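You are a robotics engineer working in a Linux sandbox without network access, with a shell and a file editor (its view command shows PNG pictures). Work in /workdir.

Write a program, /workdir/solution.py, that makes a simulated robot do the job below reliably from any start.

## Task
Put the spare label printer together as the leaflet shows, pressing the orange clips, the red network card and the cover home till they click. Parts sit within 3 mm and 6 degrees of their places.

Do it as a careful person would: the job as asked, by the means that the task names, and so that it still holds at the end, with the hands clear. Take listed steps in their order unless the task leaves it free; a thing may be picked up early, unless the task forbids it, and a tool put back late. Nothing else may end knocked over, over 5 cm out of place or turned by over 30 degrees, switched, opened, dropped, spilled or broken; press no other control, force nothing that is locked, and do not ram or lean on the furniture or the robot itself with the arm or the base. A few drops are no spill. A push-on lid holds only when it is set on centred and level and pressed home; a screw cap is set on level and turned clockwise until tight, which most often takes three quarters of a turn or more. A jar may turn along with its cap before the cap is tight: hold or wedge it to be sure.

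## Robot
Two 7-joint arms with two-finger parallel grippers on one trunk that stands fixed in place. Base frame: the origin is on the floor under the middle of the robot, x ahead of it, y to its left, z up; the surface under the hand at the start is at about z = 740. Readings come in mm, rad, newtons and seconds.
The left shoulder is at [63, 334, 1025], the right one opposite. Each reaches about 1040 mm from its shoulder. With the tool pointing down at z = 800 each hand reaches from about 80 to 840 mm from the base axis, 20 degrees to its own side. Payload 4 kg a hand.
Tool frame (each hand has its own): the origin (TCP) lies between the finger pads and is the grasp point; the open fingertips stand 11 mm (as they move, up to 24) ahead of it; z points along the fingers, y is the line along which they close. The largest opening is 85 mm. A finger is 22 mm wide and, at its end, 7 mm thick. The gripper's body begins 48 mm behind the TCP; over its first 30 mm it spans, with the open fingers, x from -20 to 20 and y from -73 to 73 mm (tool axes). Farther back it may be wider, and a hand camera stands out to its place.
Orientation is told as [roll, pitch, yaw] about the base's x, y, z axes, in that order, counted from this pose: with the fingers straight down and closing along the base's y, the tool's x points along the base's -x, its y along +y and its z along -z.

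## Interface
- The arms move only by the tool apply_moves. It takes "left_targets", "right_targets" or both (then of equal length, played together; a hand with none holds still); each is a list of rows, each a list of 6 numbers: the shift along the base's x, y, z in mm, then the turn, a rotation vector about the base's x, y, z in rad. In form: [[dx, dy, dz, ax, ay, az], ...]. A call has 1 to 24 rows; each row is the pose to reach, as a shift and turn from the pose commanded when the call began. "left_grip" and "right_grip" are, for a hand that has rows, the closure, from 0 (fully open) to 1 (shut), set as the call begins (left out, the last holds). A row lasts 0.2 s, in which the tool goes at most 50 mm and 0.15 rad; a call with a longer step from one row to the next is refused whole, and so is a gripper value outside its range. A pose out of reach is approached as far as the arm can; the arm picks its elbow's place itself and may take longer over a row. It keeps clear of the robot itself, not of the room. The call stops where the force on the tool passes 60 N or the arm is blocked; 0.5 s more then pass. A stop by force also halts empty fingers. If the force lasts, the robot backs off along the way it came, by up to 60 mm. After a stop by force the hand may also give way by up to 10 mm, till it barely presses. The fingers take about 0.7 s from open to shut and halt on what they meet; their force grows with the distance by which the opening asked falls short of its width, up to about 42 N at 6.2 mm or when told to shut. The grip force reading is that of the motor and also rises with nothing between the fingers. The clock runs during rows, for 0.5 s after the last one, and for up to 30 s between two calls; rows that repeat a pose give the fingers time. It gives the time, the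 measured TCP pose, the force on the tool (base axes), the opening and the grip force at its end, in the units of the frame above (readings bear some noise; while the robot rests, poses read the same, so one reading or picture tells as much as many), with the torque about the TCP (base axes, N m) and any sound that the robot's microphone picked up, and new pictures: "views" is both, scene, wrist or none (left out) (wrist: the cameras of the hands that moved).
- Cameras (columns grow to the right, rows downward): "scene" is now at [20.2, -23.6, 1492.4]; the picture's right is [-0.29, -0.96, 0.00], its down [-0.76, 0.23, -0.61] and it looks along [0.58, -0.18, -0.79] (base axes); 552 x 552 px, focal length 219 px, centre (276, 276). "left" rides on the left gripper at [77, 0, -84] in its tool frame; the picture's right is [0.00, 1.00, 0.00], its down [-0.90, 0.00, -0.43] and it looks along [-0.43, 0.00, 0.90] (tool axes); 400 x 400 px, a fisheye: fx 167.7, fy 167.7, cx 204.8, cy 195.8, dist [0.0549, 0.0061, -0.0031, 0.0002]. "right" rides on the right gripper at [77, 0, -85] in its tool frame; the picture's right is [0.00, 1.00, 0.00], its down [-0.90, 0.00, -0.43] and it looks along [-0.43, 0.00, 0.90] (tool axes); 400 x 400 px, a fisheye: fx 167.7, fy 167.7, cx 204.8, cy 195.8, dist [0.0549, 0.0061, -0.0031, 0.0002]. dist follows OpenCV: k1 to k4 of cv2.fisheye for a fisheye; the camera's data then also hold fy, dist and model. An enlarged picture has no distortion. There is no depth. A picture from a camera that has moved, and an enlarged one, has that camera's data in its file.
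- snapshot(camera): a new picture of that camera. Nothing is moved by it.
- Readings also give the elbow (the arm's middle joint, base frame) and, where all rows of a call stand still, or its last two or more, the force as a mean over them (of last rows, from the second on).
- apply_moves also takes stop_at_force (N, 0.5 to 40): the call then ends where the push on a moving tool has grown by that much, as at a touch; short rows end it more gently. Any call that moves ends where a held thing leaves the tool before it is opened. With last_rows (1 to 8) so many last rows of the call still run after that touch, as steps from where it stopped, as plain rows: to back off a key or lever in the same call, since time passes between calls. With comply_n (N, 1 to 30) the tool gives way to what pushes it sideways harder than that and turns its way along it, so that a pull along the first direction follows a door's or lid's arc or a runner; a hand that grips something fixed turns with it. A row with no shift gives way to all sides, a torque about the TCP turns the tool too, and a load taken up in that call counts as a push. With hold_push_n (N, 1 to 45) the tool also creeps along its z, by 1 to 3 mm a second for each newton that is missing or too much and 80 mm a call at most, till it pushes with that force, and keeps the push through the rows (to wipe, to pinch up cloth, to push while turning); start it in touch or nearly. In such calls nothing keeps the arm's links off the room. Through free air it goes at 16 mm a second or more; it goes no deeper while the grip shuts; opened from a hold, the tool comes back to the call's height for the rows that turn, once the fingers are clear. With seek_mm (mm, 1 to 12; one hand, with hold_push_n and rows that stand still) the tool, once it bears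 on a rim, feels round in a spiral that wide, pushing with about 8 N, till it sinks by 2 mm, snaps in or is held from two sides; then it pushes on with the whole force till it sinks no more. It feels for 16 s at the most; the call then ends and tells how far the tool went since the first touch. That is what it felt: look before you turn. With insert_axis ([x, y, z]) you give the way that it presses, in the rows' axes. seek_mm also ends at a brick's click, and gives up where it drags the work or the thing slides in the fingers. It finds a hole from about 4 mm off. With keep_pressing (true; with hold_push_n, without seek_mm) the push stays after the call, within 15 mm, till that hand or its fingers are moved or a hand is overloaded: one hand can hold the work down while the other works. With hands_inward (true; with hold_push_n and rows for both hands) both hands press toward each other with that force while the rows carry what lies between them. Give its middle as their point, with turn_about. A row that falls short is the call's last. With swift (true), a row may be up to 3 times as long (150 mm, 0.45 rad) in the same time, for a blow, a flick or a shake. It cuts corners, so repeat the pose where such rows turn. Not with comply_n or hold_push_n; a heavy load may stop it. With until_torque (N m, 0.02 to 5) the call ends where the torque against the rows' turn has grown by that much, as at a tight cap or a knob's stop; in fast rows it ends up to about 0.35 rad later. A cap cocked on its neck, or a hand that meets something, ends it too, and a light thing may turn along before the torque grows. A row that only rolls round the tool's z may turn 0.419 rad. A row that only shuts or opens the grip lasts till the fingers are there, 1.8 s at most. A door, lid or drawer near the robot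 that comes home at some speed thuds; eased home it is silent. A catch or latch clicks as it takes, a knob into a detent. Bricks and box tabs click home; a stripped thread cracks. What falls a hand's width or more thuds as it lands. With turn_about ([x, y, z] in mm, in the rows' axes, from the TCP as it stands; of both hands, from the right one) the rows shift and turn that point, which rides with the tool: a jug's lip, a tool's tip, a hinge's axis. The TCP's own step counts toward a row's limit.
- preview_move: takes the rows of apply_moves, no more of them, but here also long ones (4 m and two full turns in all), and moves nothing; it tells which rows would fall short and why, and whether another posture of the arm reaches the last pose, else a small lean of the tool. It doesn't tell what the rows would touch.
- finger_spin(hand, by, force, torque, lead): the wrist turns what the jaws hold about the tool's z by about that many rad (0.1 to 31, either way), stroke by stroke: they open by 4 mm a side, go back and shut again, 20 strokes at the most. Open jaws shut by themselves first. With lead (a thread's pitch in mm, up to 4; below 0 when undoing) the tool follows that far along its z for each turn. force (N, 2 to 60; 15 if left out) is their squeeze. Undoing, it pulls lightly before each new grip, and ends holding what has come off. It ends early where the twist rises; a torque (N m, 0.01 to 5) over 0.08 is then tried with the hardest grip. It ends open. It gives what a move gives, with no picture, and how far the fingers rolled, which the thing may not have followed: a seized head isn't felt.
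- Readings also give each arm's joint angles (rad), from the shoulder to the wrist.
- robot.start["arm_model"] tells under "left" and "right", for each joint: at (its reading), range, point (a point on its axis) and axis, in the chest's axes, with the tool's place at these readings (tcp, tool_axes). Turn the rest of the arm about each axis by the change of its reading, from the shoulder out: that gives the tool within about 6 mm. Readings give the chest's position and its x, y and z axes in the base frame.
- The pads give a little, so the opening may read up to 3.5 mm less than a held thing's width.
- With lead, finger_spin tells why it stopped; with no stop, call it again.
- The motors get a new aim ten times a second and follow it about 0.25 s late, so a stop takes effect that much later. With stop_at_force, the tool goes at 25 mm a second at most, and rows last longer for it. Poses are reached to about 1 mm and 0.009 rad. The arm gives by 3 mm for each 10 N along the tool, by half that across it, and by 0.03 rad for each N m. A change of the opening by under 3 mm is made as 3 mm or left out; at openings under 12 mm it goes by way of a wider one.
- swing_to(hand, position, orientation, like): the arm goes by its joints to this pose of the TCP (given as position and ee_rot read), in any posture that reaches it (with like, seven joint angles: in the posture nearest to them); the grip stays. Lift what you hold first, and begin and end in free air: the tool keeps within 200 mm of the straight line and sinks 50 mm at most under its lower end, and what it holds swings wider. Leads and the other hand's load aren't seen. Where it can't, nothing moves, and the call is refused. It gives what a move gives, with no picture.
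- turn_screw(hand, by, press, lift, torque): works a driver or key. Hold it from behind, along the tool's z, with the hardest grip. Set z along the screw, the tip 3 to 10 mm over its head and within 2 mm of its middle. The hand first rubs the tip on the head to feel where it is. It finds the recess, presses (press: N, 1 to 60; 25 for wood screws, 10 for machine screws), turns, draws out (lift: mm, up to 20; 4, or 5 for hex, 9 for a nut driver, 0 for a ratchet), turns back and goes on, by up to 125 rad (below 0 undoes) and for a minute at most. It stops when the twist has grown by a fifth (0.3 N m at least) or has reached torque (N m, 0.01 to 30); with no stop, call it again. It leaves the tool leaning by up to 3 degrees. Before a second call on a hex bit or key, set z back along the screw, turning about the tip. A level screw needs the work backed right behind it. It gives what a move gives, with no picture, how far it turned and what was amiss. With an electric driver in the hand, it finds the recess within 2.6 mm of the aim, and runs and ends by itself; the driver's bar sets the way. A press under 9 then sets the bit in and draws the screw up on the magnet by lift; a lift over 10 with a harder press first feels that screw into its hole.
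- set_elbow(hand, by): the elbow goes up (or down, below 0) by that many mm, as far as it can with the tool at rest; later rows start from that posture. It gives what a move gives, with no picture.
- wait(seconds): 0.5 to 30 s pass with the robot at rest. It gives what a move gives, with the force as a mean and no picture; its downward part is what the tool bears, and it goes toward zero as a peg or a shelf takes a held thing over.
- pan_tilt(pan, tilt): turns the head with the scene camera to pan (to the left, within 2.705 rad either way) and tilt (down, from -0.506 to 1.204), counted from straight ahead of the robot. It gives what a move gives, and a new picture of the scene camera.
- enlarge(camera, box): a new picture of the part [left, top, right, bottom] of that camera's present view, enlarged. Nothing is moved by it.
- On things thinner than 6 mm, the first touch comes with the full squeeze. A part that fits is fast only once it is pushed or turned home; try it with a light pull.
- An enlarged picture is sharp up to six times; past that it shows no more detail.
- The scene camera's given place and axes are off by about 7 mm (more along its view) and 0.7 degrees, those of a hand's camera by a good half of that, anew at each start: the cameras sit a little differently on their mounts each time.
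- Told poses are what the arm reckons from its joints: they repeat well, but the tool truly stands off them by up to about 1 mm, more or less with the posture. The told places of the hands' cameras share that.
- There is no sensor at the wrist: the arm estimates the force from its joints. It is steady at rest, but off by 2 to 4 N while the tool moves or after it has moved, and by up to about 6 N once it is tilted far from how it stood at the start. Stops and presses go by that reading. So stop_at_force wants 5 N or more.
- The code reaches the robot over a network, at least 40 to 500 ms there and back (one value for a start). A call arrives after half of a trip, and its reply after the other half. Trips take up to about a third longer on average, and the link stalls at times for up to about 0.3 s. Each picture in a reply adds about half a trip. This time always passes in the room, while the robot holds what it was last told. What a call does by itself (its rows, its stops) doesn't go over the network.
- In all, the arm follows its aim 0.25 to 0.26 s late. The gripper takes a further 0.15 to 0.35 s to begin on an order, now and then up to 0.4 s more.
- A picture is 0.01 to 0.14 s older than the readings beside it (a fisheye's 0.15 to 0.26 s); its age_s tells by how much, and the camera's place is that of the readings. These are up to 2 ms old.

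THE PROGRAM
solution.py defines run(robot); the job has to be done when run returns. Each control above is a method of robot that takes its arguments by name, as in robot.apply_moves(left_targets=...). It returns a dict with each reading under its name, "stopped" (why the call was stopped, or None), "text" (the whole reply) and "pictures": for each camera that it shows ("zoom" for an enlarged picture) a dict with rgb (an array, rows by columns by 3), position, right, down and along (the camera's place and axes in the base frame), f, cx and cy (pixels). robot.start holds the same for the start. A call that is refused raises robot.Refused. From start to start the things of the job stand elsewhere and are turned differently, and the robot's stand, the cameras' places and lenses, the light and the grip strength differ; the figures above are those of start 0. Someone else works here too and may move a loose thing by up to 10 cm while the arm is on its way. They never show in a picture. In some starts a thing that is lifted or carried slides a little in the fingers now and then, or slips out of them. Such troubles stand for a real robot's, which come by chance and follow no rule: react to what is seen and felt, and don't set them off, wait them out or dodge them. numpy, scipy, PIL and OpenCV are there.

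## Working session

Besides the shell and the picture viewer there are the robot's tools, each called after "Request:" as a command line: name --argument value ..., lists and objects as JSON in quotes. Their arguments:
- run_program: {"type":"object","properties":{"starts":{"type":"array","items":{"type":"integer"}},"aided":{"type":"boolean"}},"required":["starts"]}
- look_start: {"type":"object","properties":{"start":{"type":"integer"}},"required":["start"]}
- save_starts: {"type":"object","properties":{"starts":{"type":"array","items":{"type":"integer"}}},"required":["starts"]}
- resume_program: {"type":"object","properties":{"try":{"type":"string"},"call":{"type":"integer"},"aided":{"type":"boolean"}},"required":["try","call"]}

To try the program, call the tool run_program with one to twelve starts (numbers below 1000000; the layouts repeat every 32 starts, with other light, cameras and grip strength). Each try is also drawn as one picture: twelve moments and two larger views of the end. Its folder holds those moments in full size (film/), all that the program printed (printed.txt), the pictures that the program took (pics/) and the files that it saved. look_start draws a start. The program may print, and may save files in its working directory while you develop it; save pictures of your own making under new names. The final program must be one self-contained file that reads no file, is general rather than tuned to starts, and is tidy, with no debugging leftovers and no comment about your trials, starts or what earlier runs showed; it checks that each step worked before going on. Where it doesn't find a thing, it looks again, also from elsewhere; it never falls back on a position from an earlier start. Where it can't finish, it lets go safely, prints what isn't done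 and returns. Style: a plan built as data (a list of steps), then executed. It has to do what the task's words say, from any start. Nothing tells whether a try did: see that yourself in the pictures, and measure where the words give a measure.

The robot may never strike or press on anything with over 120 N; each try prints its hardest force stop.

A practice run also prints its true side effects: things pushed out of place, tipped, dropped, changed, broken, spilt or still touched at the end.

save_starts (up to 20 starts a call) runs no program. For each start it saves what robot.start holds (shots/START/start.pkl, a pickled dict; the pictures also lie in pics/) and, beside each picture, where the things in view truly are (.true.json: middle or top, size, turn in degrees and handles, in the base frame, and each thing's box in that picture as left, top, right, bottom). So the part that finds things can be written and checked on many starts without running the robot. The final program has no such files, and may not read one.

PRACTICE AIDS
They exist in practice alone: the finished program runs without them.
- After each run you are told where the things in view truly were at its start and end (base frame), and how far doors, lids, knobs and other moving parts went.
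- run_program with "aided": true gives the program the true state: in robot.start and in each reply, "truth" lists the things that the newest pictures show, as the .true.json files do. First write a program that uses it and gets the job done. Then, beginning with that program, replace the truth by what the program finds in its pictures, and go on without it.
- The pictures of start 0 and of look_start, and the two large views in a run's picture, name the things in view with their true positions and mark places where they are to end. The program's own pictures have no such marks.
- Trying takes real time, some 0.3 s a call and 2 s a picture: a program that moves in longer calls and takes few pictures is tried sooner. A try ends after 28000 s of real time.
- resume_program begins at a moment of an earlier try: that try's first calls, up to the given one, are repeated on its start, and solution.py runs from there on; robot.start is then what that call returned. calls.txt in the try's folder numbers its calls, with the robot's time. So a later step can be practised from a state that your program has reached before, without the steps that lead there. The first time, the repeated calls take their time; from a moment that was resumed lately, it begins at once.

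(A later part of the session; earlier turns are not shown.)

View /tmp/m.png

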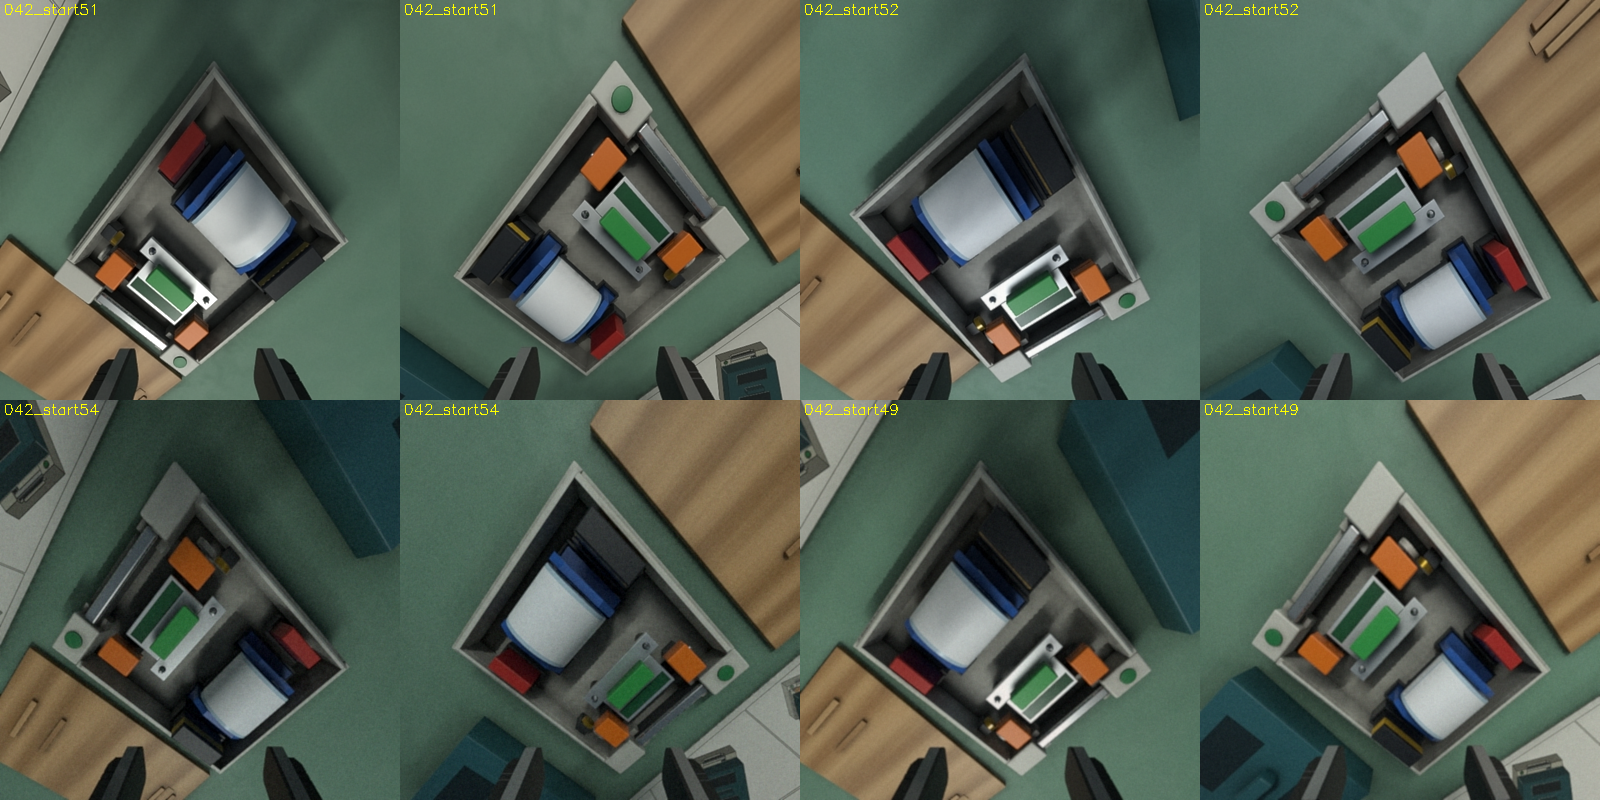

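Request:
run_program --starts '[56,57,58,59,60,61,62,63]'

```text
start 56: the program ran to its end; ended at 1303 s after 705 calls; force stops 0; side effects: none; picture: runs/043_start56/film.png
truly, at the start (base frame, mm): spare printer base middle [581.0, -347.0, 767.0], turned -108.0 degrees; platen roller middle [521.0, -134.0, 757.0], turned 6.0 degrees; print head middle [672.0, 86.0, 751.0], turned -50.0 degrees; peel bar middle [508.0, 10.0, 754.0], turned 13.0 degrees; narrow label roll middle [695.0, -116.0, 777.0], turned 6.0 degrees; roll guide middle [512.0, 73.0, 767.0], turned -166.0 degrees; roll guide middle [438.0, -136.0, 767.0], turned -33.0 degrees; battery pack middle [410.0, -242.0, 768.0], turned 131.0 degrees; bearing clip middle [421.0, -405.0, 748.0], turned 71.0 degrees; bearing clip middle [735.0, -492.0, 748.0], turned 106.0 degrees; network card middle [289.0, -132.0, 746.0], turned -42.0 degrees; spare printer cover middle [658.0, -669.0, 771.0], turned -180.0 degrees; thumb nut middle [515.0, 178.0, 748.0], turned 90.0 degrees; parts board middle [621.0, -125.0, 746.0], turned -84.0 degrees; leaflet middle [902.0, -347.0, 873.0], turned -94.0 degrees
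truly, at the end (base frame, mm): spare printer base middle [581.0, -348.0, 767.0], turned -108.0 degrees; platen roller middle [530.0, -329.0, 772.0], turned -18.0 degrees; print head middle [546.0, -336.0, 791.0], turned -108.0 degrees; peel bar middle [494.0, -320.0, 766.0], turned -108.0 degrees; narrow label roll middle [629.0, -363.0, 792.0], turned -18.0 degrees; roll guide middle [618.0, -398.0, 779.0], turned -108.0 degrees; roll guide middle [640.0, -328.0, 779.0], turned 72.0 degrees; battery pack middle [610.0, -421.0, 780.0], turned -108.0 degrees; bearing clip middle [543.0, -287.0, 789.0], turned 73.0 degrees; bearing clip middle [516.0, -375.0, 789.0], turned 72.0 degrees; network card middle [647.0, -304.0, 778.0], turned 73.0 degrees; spare printer cover middle [593.0, -351.0, 816.0], turned 72.0 degrees; thumb nut middle [515.0, 238.0, 748.0], turned 90.0 degrees; guide rail middle [640.0, 355.0, 756.0], turned 0.0 degrees; thumb nut middle [573.0, 238.0, 748.0], turned 90.0 degrees; guide rail middle [640.0, 303.0, 756.0], turned 0.0 degrees
The printer is put together.

start 57: the program ran to its end; ended at 1400 s after 727 calls; force stops 0; side effects: none; picture: runs/043_start57/film.png
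truly, at the start (base frame, mm): spare printer base middle [609.0, -327.0, 767.0], turned -86.0 degrees; platen roller middle [529.0, -102.0, 757.0], turned 0.0 degrees; print head middle [660.0, 169.0, 751.0], turned -70.0 degrees; peel bar middle [364.0, -24.0, 754.0], turned 120.0 degrees; narrow label roll middle [705.0, -105.0, 777.0], turned 0.0 degrees; roll guide middle [459.0, 98.0, 767.0], turned 126.0 degrees; roll guide middle [440.0, -233.0, 767.0], turned 87.0 degrees; battery pack middle [440.0, -348.0, 768.0], turned -152.0 degrees; bearing clip middle [380.0, -276.0, 748.0], turned 166.0 degrees; bearing clip middle [762.0, -269.0, 748.0], turned -18.0 degrees; network card middle [666.0, 13.0, 746.0], turned 85.0 degrees; spare printer cover middle [639.0, -579.0, 771.0], turned -123.0 degrees; thumb nut middle [515.0, 178.0, 748.0], turned 90.0 degrees; thumb nut middle [573.0, 178.0, 748.0], turned 90.0 degrees; thumb nut middle [515.0, 238.0, 748.0], turned 90.0 degrees; parts board middle [630.0, -105.0, 746.0], turned -90.0 degrees
truly, at the end (base frame, mm): spare printer base middle [609.0, -327.0, 767.0], turned -86.0 degrees; platen roller middle [555.0, -329.0, 772.0], turned 4.0 degrees; print head middle [572.0, -330.0, 791.0], turned -86.0 degrees; peel bar middle [518.0, -334.0, 766.0], turned -86.0 degrees; narrow label roll middle [659.0, -323.0, 792.0], turned 4.0 degrees; roll guide middle [662.0, -360.0, 779.0], turned -86.0 degrees; roll guide middle [657.0, -287.0, 779.0], turned 94.0 degrees; battery pack middle [664.0, -386.0, 780.0], turned 94.0 degrees; bearing clip middle [552.0, -285.0, 789.0], turned 94.0 degrees; network card middle [655.0, -262.0, 778.0], turned 94.0 degrees; spare printer cover middle [622.0,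 -326.0, 816.0], turned -86.0 degrees; thumb nut middle [515.0, 238.0, 748.0], turned 90.0 degrees; guide rail middle [640.0, 355.0, 756.0], turned 0.0 degrees; thumb nut middle [573.0, 238.0, 748.0], turned 90.0 degrees; guide rail middle [640.0, 303.0, 756.0], turned 0.0 degrees; thumb nut middle [515.0, 178.0, 748.0], turned 90.0 degrees
The printer is put together.

start 58: the program ran to its end; ended at 1704 s after 893 calls; force stops 0; side effects: none; picture: runs/043_start58/film.png
truly, at the start (base frame, mm): spare printer base middle [521.0, -367.0, 767.0], turned -101.0 degrees; platen roller middle [537.0, -151.0, 757.0], turned -1.0 degrees; print head middle [725.0, -291.0, 751.0], turned 169.0 degrees; peel bar middle [726.0, 43.0, 754.0], turned 105.0 degrees; narrow label roll middle [713.0, -157.0, 777.0], turned -1.0 degrees; roll guide middle [413.0, -136.0, 767.0], turned -36.0 degrees; roll guide middle [479.0, -17.0, 767.0], turned 173.0 degrees; battery pack middle [443.0, -664.0, 768.0], turned -57.0 degrees; bearing clip middle [702.0, -418.0, 748.0], turned -114.0 degrees; bearing clip middle [414.0, -582.0, 748.0], turned -122.0 degrees; network card middle [637.0, -5.0, 746.0], turned -4.0 degrees; spare printer cover middle [678.0, -639.0, 771.0], turned -175.0 degrees; thumb nut middle [515.0, 128.0, 748.0], turned 90.0 degrees; thumb nut middle [573.0, 128.0, 748.0], turned 90.0 degrees; thumb nut middle [515.0, 188.0, 748.0], turned 90.0 degrees; thumb nut middle [573.0, 188.0, 748.0], turned 90.0 degrees
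truly, at the end (base frame, mm): spare printer base middle [521.0, -367.0, 767.0], turned -101.0 degrees; platen roller middle [468.0, -355.0, 772.0], turned -11.0 degrees; peel bar middle [431.0, -349.0, 766.0], turned -101.0 degrees; narrow label roll middle [570.0, -377.0, 792.0], turned -11.0 degrees; roll guide middle [563.0, -413.0, 779.0], turned -101.0 degrees; roll guide middle [577.0, -341.0, 779.0], turned 79.0 degrees; battery pack middle [559.0, -438.0, 780.0], turned 79.0 degrees; bearing clip middle [477.0, -312.0, 789.0], turned -101.0 degrees; bearing clip middle [459.0, -402.0, 789.0], turned -101.0 degrees; network card middle [582.0, -316.0, 778.0], turned 79.0 degrees; spare printer cover middle [533.0, -370.0, 816.0], turned 79.0 degrees; guide rail middle [640.0, 305.0, 756.0], turned 0.0 degrees; thumb nut middle [515.0, 188.0, 748.0], turned 90.0 degrees; guide rail middle [640.0, 253.0, 756.0], turned 0.0 degrees; thumb nut middle [573.0, 188.0, 748.0], turned 90.0 degrees; thumb nut middle [515.0, 128.0, 748.0], turned 90.0 degrees
truly, parts that move: glue remover spray trigger turns from 0 (shut) to 20 (open) degrees: -0 at the start, -0 to -0 on the way, -0 at the end
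left guide: the guide slipped out of the fingers
The printer is put together.

start 59: the program ran to its end; ended at 1526 s after 859 calls; force stops 0; side effects: none; picture: runs/043_start59/film.png
truly, at the start (base frame, mm): spare printer base middle [616.0, -294.0, 767.0], turned -90.0 degrees; platen roller middle [529.0, -102.0, 757.0], turned 0.0 degrees; print head middle [438.0, -156.0, 751.0], turned -105.0 degrees; peel bar middle [518.0, 10.0, 754.0], turned 12.0 degrees; narrow label roll middle [705.0, -105.0, 777.0], turned 0.0 degrees; roll guide middle [590.0, 31.0, 767.0], turned -2.0 degrees; roll guide middle [436.0, 72.0, 767.0], turned 86.0 degrees; battery pack middle [453.0, -364.0, 768.0], turned -95.0 degrees; bearing clip middle [422.0, -294.0, 748.0], turned 23.0 degrees; bearing clip middle [517.0, -478.0, 748.0], turned 95.0 degrees; network card middle [660.0, 60.0, 746.0], turned 164.0 degrees; spare printer cover middle [699.0, -534.0, 771.0], turned 83.0 degrees; thumb nut middle [515.0, 178.0, 748.0], turned 90.0 degrees; thumb nut middle [573.0, 178.0, 748.0], turned 90.0 degrees; parts board middle [630.0, -105.0, 746.0], turned -90.0 degrees; thumb nut middle [515.0, 238.0, 748.0], turned 90.0 degrees
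truly, at the end (base frame, mm): spare printer base middle [616.0, -294.0, 767.0], turned -90.0 degrees; platen roller middle [562.0, -292.0, 772.0], turned 0.0 degrees; print head middle [579.0, -294.0, 791.0], turned -90.0 degrees; peel bar middle [525.0, -295.0, 766.0], turned -90.0 degrees; narrow label roll middle [666.0, -293.0, 792.0], turned -180.0 degrees; roll guide middle [666.0, -257.0, 779.0], turned 91.0 degrees; roll guide middle [667.0, -330.0, 779.0], turned -89.0 degrees; battery pack middle [667.0, -356.0, 780.0], turned -90.0 degrees; bearing clip middle [562.0, -248.0, 789.0], turned -90.0 degrees; bearing clip middle [563.0, -340.0, 789.0], turned 90.0 degrees; network card middle [666.0, -231.0, 778.0], turned 91.0 degrees; spare printer cover middle [629.0, -294.0, 816.0], turned -90.0 degrees; thumb nut middle [515.0, 238.0, 748.0], turned 90.0 degrees; guide rail middle [640.0, 355.0, 756.0], turned 0.0 degrees; thumb nut middle [573.0, 238.0, 748.0], turned 90.0 degrees; guide rail middle [640.0, 303.0, 756.0], turned 0.0 degrees
left clip: the clip slipped out of the fingers
The printer is put together.

start 60: the program ran to its end; ended at 1611 s after 821 calls; force stops 0; side effects: none; picture: runs/043_start60/film.png
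truly, at the start (base frame, mm): spare printer base middle [633.0, -324.0, 767.0], turned 76.0 degrees; platen roller middle [562.0, -104.0, 757.0], turned 1.0 degrees; print head middle [433.0, -325.0, 751.0], turned 21.0 degrees; peel bar middle [421.0, -243.0, 754.0], turned 176.0 degrees; narrow label roll middle [738.0, -104.0, 777.0], turned 1.0 degrees; roll guide middle [317.0, -225.0, 767.0], turned 149.0 degrees; roll guide middle [678.0, 38.0, 767.0], turned 141.0 degrees; battery pack middle [536.0, -487.0, 768.0], turned -120.0 degrees; bearing clip middle [417.0, -398.0, 748.0], turned 150.0 degrees; bearing clip middle [701.0, -465.0, 748.0], turned -2.0 degrees; network card middle [755.0, 94.0, 746.0], turned 41.0 degrees; spare printer cover middle [641.0, -672.0, 771.0], turned 40.0 degrees; parts board middle [663.0, -105.0, 746.0], turned -89.0 degrees; thumb nut middle [515.0, 178.0, 748.0], turned 90.0 degrees; thumb nut middle [573.0, 178.0, 748.0], turned 90.0 degrees; thumb nut middle [515.0, 238.0, 748.0], turned 90.0 degrees
truly, at the end (base frame, mm): spare printer base middle [633.0, -324.0, 767.0], turned 76.0 degrees; platen roller middle [685.0, -339.0, 772.0], turned 165.0 degrees; print head middle [669.0, -334.0, 791.0], turned 76.0 degrees; peel bar middle [722.0, -347.0, 766.0], turned -105.0 degrees; narrow label roll middle [584.0, -311.0, 792.0], turned 166.0 degrees; roll guide middle [576.0, -348.0, 779.0], turned -104.0 degrees; roll guide middle [594.0, -277.0, 779.0], turned 76.0 degrees; battery pack middle [600.0, -252.0, 780.0], turned -105.0 degrees; bearing clip middle [696.0, -293.0, 789.0], turned -104.0 degrees; bearing clip middle [674.0, -382.0, 789.0], turned -104.0 degrees; network card middle [569.0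, -372.0, 778.0], turned -104.0 degrees; spare printer cover middle [621.0, -321.0, 816.0], turned 76.0 degrees; thumb nut middle [515.0, 238.0, 748.0], turned 90.0 degrees; guide rail middle [640.0, 355.0, 756.0], turned 0.0 degrees; thumb nut middle [573.0, 238.0, 748.0], turned 90.0 degrees; guide rail middle [640.0, 303.0, 756.0], turned 0.0 degrees
network card: the card slipped out of the fingers
The printer is put together.

start 61: the program ran to its end; ended at 1965 s after 1083 calls; force stops 0; side effects: none; picture: runs/043_start61/film.png
truly, at the start (base frame, mm): spare printer base middle [648.0, -308.0, 767.0], turned 88.0 degrees; platen roller middle [535.0, -66.0, 757.0], turned -5.0 degrees; print head middle [410.0, -195.0, 751.0], turned 82.0 degrees; peel bar middle [429.0, -52.0, 754.0], turned -69.0 degrees; narrow label roll middle [709.0, -82.0, 777.0], turned -5.0 degrees; roll guide middle [816.0, 138.0, 767.0], turned -155.0 degrees; roll guide middle [537.0, 109.0, 767.0], turned 4.0 degrees; battery pack middle [299.0, -438.0, 768.0], turned -86.0 degrees; bearing clip middle [449.0, -371.0, 748.0], turned 5.0 degrees; bearing clip middle [537.0, -452.0, 748.0], turned 130.0 degrees; network card middle [668.0, 102.0, 746.0], turned 135.0 degrees; spare printer cover middle [622.0, -640.0, 771.0], turned -129.0 degrees; parts board middle [635.0, -76.0, 746.0], turned -95.0 degrees; thumb nut middle [573.0, 178.0, 748.0], turned 90.0 degrees; thumb nut middle [515.0, 178.0, 748.0], turned 90.0 degrees; thumb nut middle [573.0, 238.0, 748.0], turned 90.0 degrees
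truly, at the end (base frame, mm): spare printer base middle [645.0, -297.0, 767.0], turned 84.0 degrees; platen roller middle [699.0, -305.0, 772.0], turned 174.0 degrees; print head middle [682.0, -300.0, 791.0], turned 84.0 degrees; peel bar middle [737.0, -306.0, 766.0], turned -95.0 degrees; narrow label roll middle [595.0, -292.0, 792.0], turned -6.0 degrees; roll guide middle [599.0, -255.0, 779.0], turned 84.0 degrees; roll guide middle [592.0, -329.0, 779.0], turned -96.0 degrees; battery pack middle [602.0, -231.0, 780.0], turned 84.0 degrees; bearing clip middle [703.0, -256.0, 789.0], turned 85.0 degrees; bearing clip middle [694.0, -348.0, 789.0], turned 85.0 degrees; network card middle [589.0, -354.0, 778.0], turned 84.0 degrees; spare printer cover middle [633.0, -295.0, 816.0], turned -96.0 degrees; thumb nut middle [515.0, 238.0, 748.0], turned 90.0 degrees; guide rail middle [640.0, 355.0, 756.0], turned 0.0 degrees; thumb nut middle [573.0, 238.0, 748.0], turned 90.0 degrees; guide rail middle [640.0, 303.0, 756.0], turned 0.0 degrees
cover: the printer is not where it was
The printer is put together.

start 62: the program ran to its end; ended at 1792 s after 1038 calls; force stops 0; side effects: none; picture: runs/043_start62/film.png
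truly, at the start (base frame, mm): spare printer base middle [602.0, -316.0, 767.0], turned -99.0 degrees; platen roller middle [562.0, -87.0, 757.0], turned -8.0 degrees; print head middle [751.0, 51.0, 751.0], turned -1.0 degrees; peel bar middle [609.0, 65.0, 754.0], turned 10.0 degrees; narrow label roll middle [736.0, -113.0, 777.0], turned -8.0 degrees; roll guide middle [364.0, -165.0, 767.0], turned -83.0 degrees; roll guide middle [683.0, 153.0, 767.0], turned 133.0 degrees; battery pack middle [455.0, -496.0, 768.0], turned -162.0 degrees; bearing clip middle [760.0, -411.0, 748.0], turned -145.0 degrees; bearing clip middle [654.0, -478.0, 748.0], turned -12.0 degrees; network card middle [458.0, -40.0, 746.0], turned 66.0 degrees; spare printer cover middle [692.0, -683.0, 771.0], turned 2.0 degrees; thumb nut middle [565.0, 178.0, 748.0], turned 90.0 degrees; thumb nut middle [565.0, 238.0, 748.0], turned 90.0 degrees; thumb nut middle [623.0, 178.0, 748.0], turned 90.0 degrees; parts board middle [662.0, -103.0, 746.0], turned -98.0 degrees
truly, at the end (base frame, mm): spare printer base middle [603.0, -316.0, 767.0], turned -99.0 degrees; platen roller middle [550.0, -305.0, 772.0], turned -9.0 degrees; print head middle [566.0, -310.0, 791.0], turned -99.0 degrees; peel bar middle [512.0, -302.0, 766.0], turned -99.0 degrees; narrow label roll middle [652.0, -324.0, 792.0], turned -9.0 degrees; roll guide middle [658.0, -288.0, 779.0], turned 81.0 degrees; roll guide middle [647.0, -359.0, 779.0], turned -99.0 degrees; battery pack middle [643.0, -385.0, 780.0], turned 81.0 degrees; bearing clip middle [556.0, -262.0, 789.0], turned -99.0 degrees; network card middle [662.0, -262.0, 778.0], turned 81.0 degrees; spare printer cover middle [615.0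, -318.0, 816.0], turned 81.0 degrees; thumb nut middle [565.0, 238.0, 748.0], turned 90.0 degrees; thumb nut middle [623.0, 238.0, 748.0], turned 90.0 degrees; thumb nut middle [565.0, 178.0, 748.0], turned 90.0 degrees; guide rail middle [690.0, 355.0, 756.0], turned 0.0 degrees; guide rail middle [690.0, 303.0, 756.0], turned 0.0 degrees
peel bar: the bar slipped out of the fingers
peel bar: the bar is not where it was
The printer is put together.

start 63: the program ran to its end; ended at 1730 s after 983 calls; force stops 0; side effects: none; picture: runs/043_start63/film.png
truly, at the start (base frame, mm): spare printer base middle [580.0, -298.0, 767.0], turned 88.0 degrees; platen roller middle [552.0, -89.0, 757.0], turned -5.0 degrees; print head middle [622.0, -24.0, 759.0], turned 82.0 degrees; peel bar middle [532.0, 58.0, 754.0], turned -19.0 degrees; narrow label roll middle [727.0, -106.0, 777.0], turned -5.0 degrees; roll guide middle [390.0, 3.0, 767.0], turned -82.0 degrees; roll guide middle [726.0, 49.0, 767.0], turned -169.0 degrees; battery pack middle [332.0, -422.0, 768.0], turned 26.0 degrees; bearing clip middle [730.0, -322.0, 748.0], turned 65.0 degrees; bearing clip middle [399.0, -332.0, 748.0], turned -13.0 degrees; network card middle [636.0, 156.0, 746.0], turned -131.0 degrees; spare printer cover middle [602.0, -590.0, 771.0], turned -141.0 degrees; thumb nut middle [515.0, 178.0, 748.0], turned 90.0 degrees; thumb nut middle [573.0, 178.0, 748.0], turned 90.0 degrees; thumb nut middle [515.0, 238.0, 748.0], turned 90.0 degrees; thumb nut middle [573.0, 238.0, 748.0], turned 90.0 degrees
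truly, at the end (base frame, mm): spare printer base middle [577.0, -298.0, 767.0], turned 88.0 degrees; platen roller middle [631.0, -303.0, 772.0], turned 178.0 degrees; print head middle [614.0, -299.0, 791.0], turned 88.0 degrees; peel bar middle [669.0, -302.0, 766.0], turned -92.0 degrees; roll guide middle [526.0, -331.0, 779.0], turned -92.0 degrees; roll guide middle [528.0, -259.0, 779.0], turned 88.0 degrees; battery pack middle [530.0, -234.0, 780.0], turned 88.0 degrees; bearing clip middle [629.0, -346.0, 789.0], turned 87.0 degrees; bearing clip middle [633.0, -254.0, 789.0], turned -93.0 degrees; network card middle [525.0, -358.0, 778.0], turned 88.0 degrees; spare printer cover middle [565.0, -297.0, 816.0], turned -92.0 degrees; thumb nut middle [515.0, 238.0, 748.0], turned 90.0 degrees; guide rail middle [640.0, 355.0, 756.0], turned 0.0 degrees; thumb nut middle [573.0, 238.0, 748.0], turned 90.0 degrees; guide rail middle [640.0, 303.0, 756.0], turned 0.0 degrees; thumb nut middle [515.0, 178.0, 748.0], turned 90.0 degrees
left clip: the clip slipped out of the fingers
print head: the head slipped out of the fingers
The printer is put together.
```

```bash
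cd /workdir; ls; ls tries 2>/dev/null | tail -20; cat dev/precover.py; cat dev/ends.py; cmp solution.py /tmp/final_042.py && echo same; wc solution.py
```

```text
data
dev
pics
runs
shots
solution.py
src
start0
# the last picture round the base before the cover is taken, for each run
import sys,glob,os,cv2,numpy as np
from PIL import Image
ims=[]
for r in sys.argv[1:]:
    F=sorted(glob.glob(f'/workdir/runs/{r}/pics/*_zoom.png'),key=lambda f:int(os.path.basename(f).split('_')[0]))
    def orange(f):
        a=np.array(Image.open(f).convert('RGB')).astype(float)+4
        c=a[100:-100,100:-100]
        return ((c[...,0]>1.9*c[...,1])&(c[...,0]>80)&(c[...,2]>.75*c[...,1])).mean(),((c[...,2]>2.2*c[...,0])&(c[...,2]>1.5*c[...,1])).mean()
    import json
    best=None
    for i in range(len(F)-5,3,-1):
        P=np.array([json.load(open(f.replace('.png','.json')))['position'] for f in F[i-3:i+1]]); Q=np.array([json.load(open(f.replace('.png','.json')))['position'] for f in F[-4:]])
        if np.abs(P-Q).max()<8: best=i; break
    for f in F[best-3:best+1][1::2]:
        im=cv2.resize(np.array(Image.open(f).convert('RGB')),(400,400),interpolation=cv2.INTER_AREA); cv2.putText(im,r,(3,14),0,.5,(255,255,0)); ims.append(im)
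while len(ims)%4: ims.append(ims[0]*0)
Image.fromarray(np.vstack([np.hstack(ims[i:i+4]) for i in range(0,len(ims),4)])).save('/tmp/m.png')
# lines: start: base x y yaw; then name x y z yaw ...
import sys,numpy as np
NOM={'roller':[(2.7,-54.1,772,90,360)],'head':[(0,-37,791,0,360)],'bar':[(0,-92,766,0,180)],'roll':[(0,50,792,90,180)],'guide':[(-36.5,50,779,180,360),(36.5,50,779,0,360)],'battery':[(62,50,780,0,180)],'clip':[(-46,-54.1,789,0,180),(46,-54.1,789,0,180)],'card':[(-62,50,778,0,180)],'cover':[(0,12.5,816,0,180)]}
NOM['roller']=[(-2.7,-54.1,772,90,360)]
for line in sys.stdin:
    if not line.strip(): continue
    s,rest=line.split(':'); items=[i.split() for i in rest.split(';')]
    bx,by,byaw=map(float,items[0]); a=np.radians(byaw); R=np.array([[np.cos(a),np.sin(a)],[-np.sin(a),np.cos(a)]])
    worst=[]
    for n,x,y,z,yaw in items[1:]:
        p=np.r_[R@[float(x)-bx,float(y)-by],float(z)]
        worst.append(min((round(float(np.linalg.norm(p-m[:3])),1),abs((float(yaw)-byaw-m[3]+m[4]/2)%m[4]-m[4]/2),n) for m in NOM[n]))
    print(s,len(worst),'parts; worst mm',max(worst),'worst deg',max(w[1] for w in worst))
same
  2073  12604 106194 solution.py
```

```bash
cd /workdir; ls runs | tail -20; ls runs/043_start61; cat runs/043_start61/printed.txt; python3 dev/precover.py 043_start57 043_start58 043_start62 043_start63
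```

```text
041_start28
041_start29
041_start30
041_start31
042_start48
042_start49
042_start50
042_start51
042_start52
042_start53
042_start54
042_start55
043_start56
043_start57
043_start58
043_start59
043_start60
043_start61
043_start62
043_start63
calls.txt
film
film.png
pics
printed.txt
solution.py
cover: the printer is not where it was
The printer is put together.
```

View /tmp/m.png

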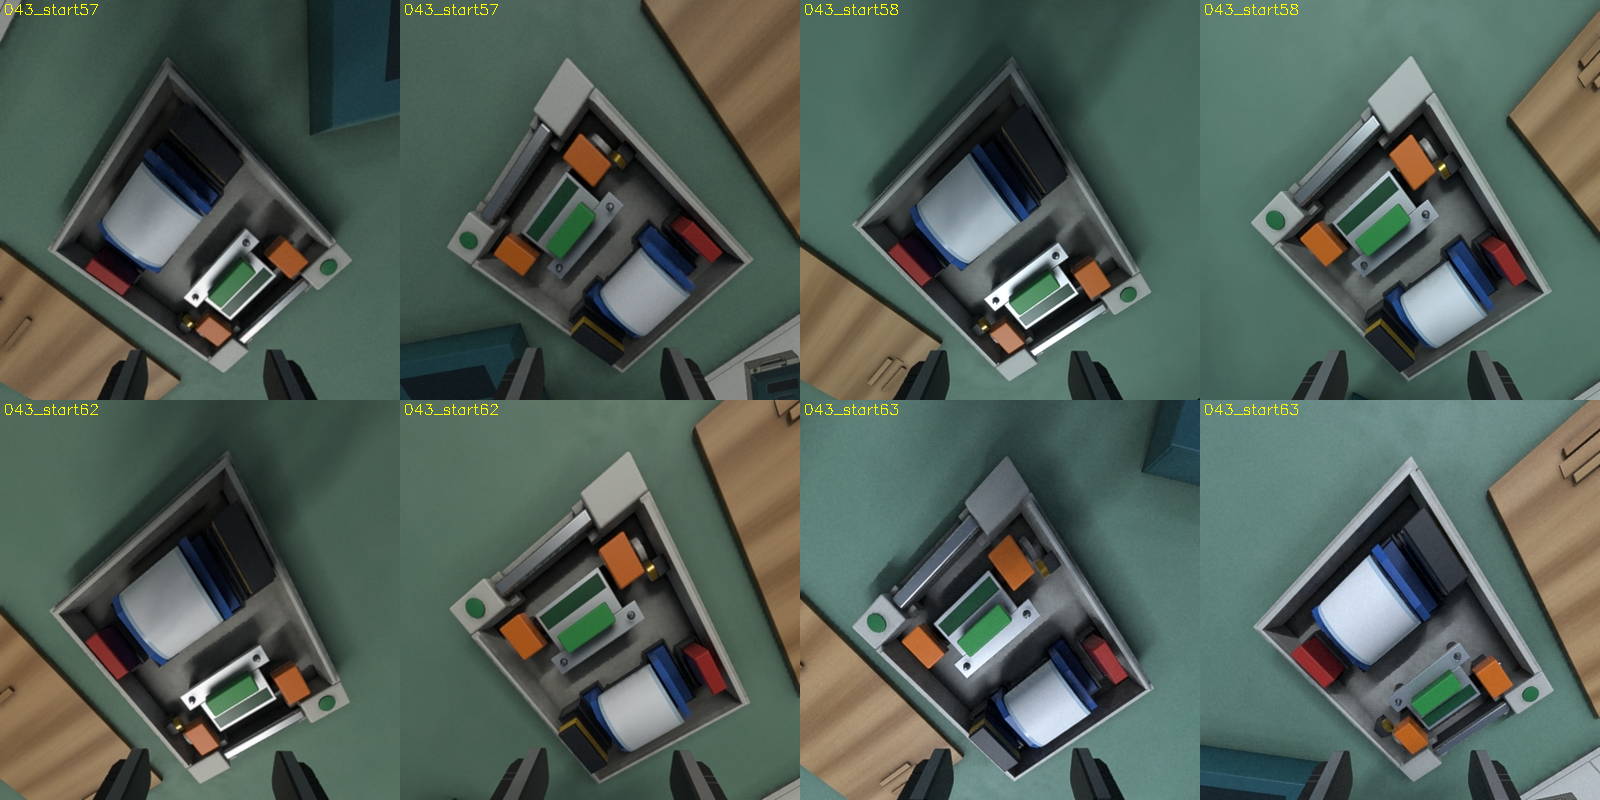

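```bash
cd /workdir; export OMP_NUM_THREADS=1 OPENBLAS_NUM_THREADS=1; cat dev/track.py; cat dev/pp.py; wc runs/043_start61/calls.txt; python3 dev/track.py 043_start61 648 -308 88
```

```text
# the base's pose through an unlogged run: track.py RUN x y yaw
exec(open('/workdir/dev/tools.py').read())
name=sys.argv[1]; x,y,yaw=map(float,sys.argv[2:5]); F0=pose((x,y,740),rot_z(yaw))
cam=pose([77,0,-85],Rotation.from_matrix(np.array([[0,1,0],[-0.9,0,-0.43],[-0.43,0,0.9]]).T).as_matrix())
files=sorted(glob.glob(f'/workdir/runs/{name}/pics/*_zoom.png'),key=lambda f:int(os.path.basename(f).split('_')[0]))
calls=[l.split() for l in open(f'/workdir/runs/{name}/calls.txt') if 'enlarge' in l]
def L(i,m=None):
    v=loadv(files[i],m); v.tool=v.told@inv(cam); v.screens=[(hand_shape(60,False),v.tool)]; return v
V=[L(i) for i in range(32)]
F,M,s=fit_mount(V[28:]+showing(V[:28],BASE,F0,.6),BASE,F0,np.eye(4),[]); F0=F; print(round(s,2),F[:3,3].round(1))
P=np.array([json.load(open(f.replace('.png','.json')))['position'] for f in files])
for i in range(32,len(files)-3):
    if np.abs(P[i:i+4]-P[28:32]).max()<12:
        F,s=fit([L(k,M) for k in range(i,i+4)],BASE,F,(3,3,.3,.05,.05,2),COARSE)
        print('pic',i,'call',calls[i][0],calls[i][1],'s',round(s,2),(F-F0)[:2,3].round(1),round(heading(F[:3,0])-heading(F0[:3,0]),1))
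# pp.py RUN i j ...: zoom pictures by their index
import sys,glob,os,cv2,numpy as np
from PIL import Image
r=sys.argv[1]; F=sorted(glob.glob(f'/workdir/runs/{r}/pics/*_zoom.png'),key=lambda f:int(os.path.basename(f).split('_')[0])); ims=[]
for a in sys.argv[2:]:
    for i in (range(int(a.split('-')[0]),int(a.split('-')[1])+1) if '-' in a else [int(a)]):
        im=cv2.resize(np.array(Image.open(F[i]).convert('RGB')),(320,320),interpolation=cv2.INTER_AREA); im=(255*(im/255)**.75).astype(np.uint8); cv2.putText(im,str(i),(3,14),0,.5,(255,255,0)); ims.append(im)
while len(ims)%5: ims.append(ims[0]*0)
Image.fromarray(np.vstack([np.hstack(ims[i:i+5]) for i in range(0,len(ims),5)])).save('/tmp/m.png')
 1083  4332 23853 runs/043_start61/calls.txt
0.68 [ 649.3 -305.4  740. ]
pic 43 call 135 279.2 s 0.68 [0. 0.] -0.0
pic 58 call 203 390.6 s 0.66 [ 0.2 -0.1] 0.0
pic 69 call 255 483.0 s 0.65 [ 0.3 -0. ] 0.0
pic 80 call 309 575.9 s 0.63 [0.1 0.1] 0.0
pic 91 call 361 668.9 s 0.6 [0.3 0.2] 0.0
pic 102 call 413 758.5 s 0.54 [0.2 0.1] 0.0
pic 113 call 467 863.0 s 0.54 [0.2 0. ] 0.0
pic 128 call 554 1037.7 s 0.53 [ 0.2 -0.1] 0.1
pic 147 call 671 1248.0 s 0.51 [0.1 0. ] 0.1
pic 158 call 723 1344.8 s 0.49 [0.3 0.1] 0.1
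pic 195 call 829 1505.0 s 0.25 [-1.   7.5] -1.1
pic 235 call 959 1727.4 s 0.52 [-3.2 10.9] -3.4
pic 246 call 1013 1832.8 s 0.5 [-3.3 10.9] -3.4
pic 257 call 1067 1929.9 s 0.06 [ 0.9 12.6] -4.6
```

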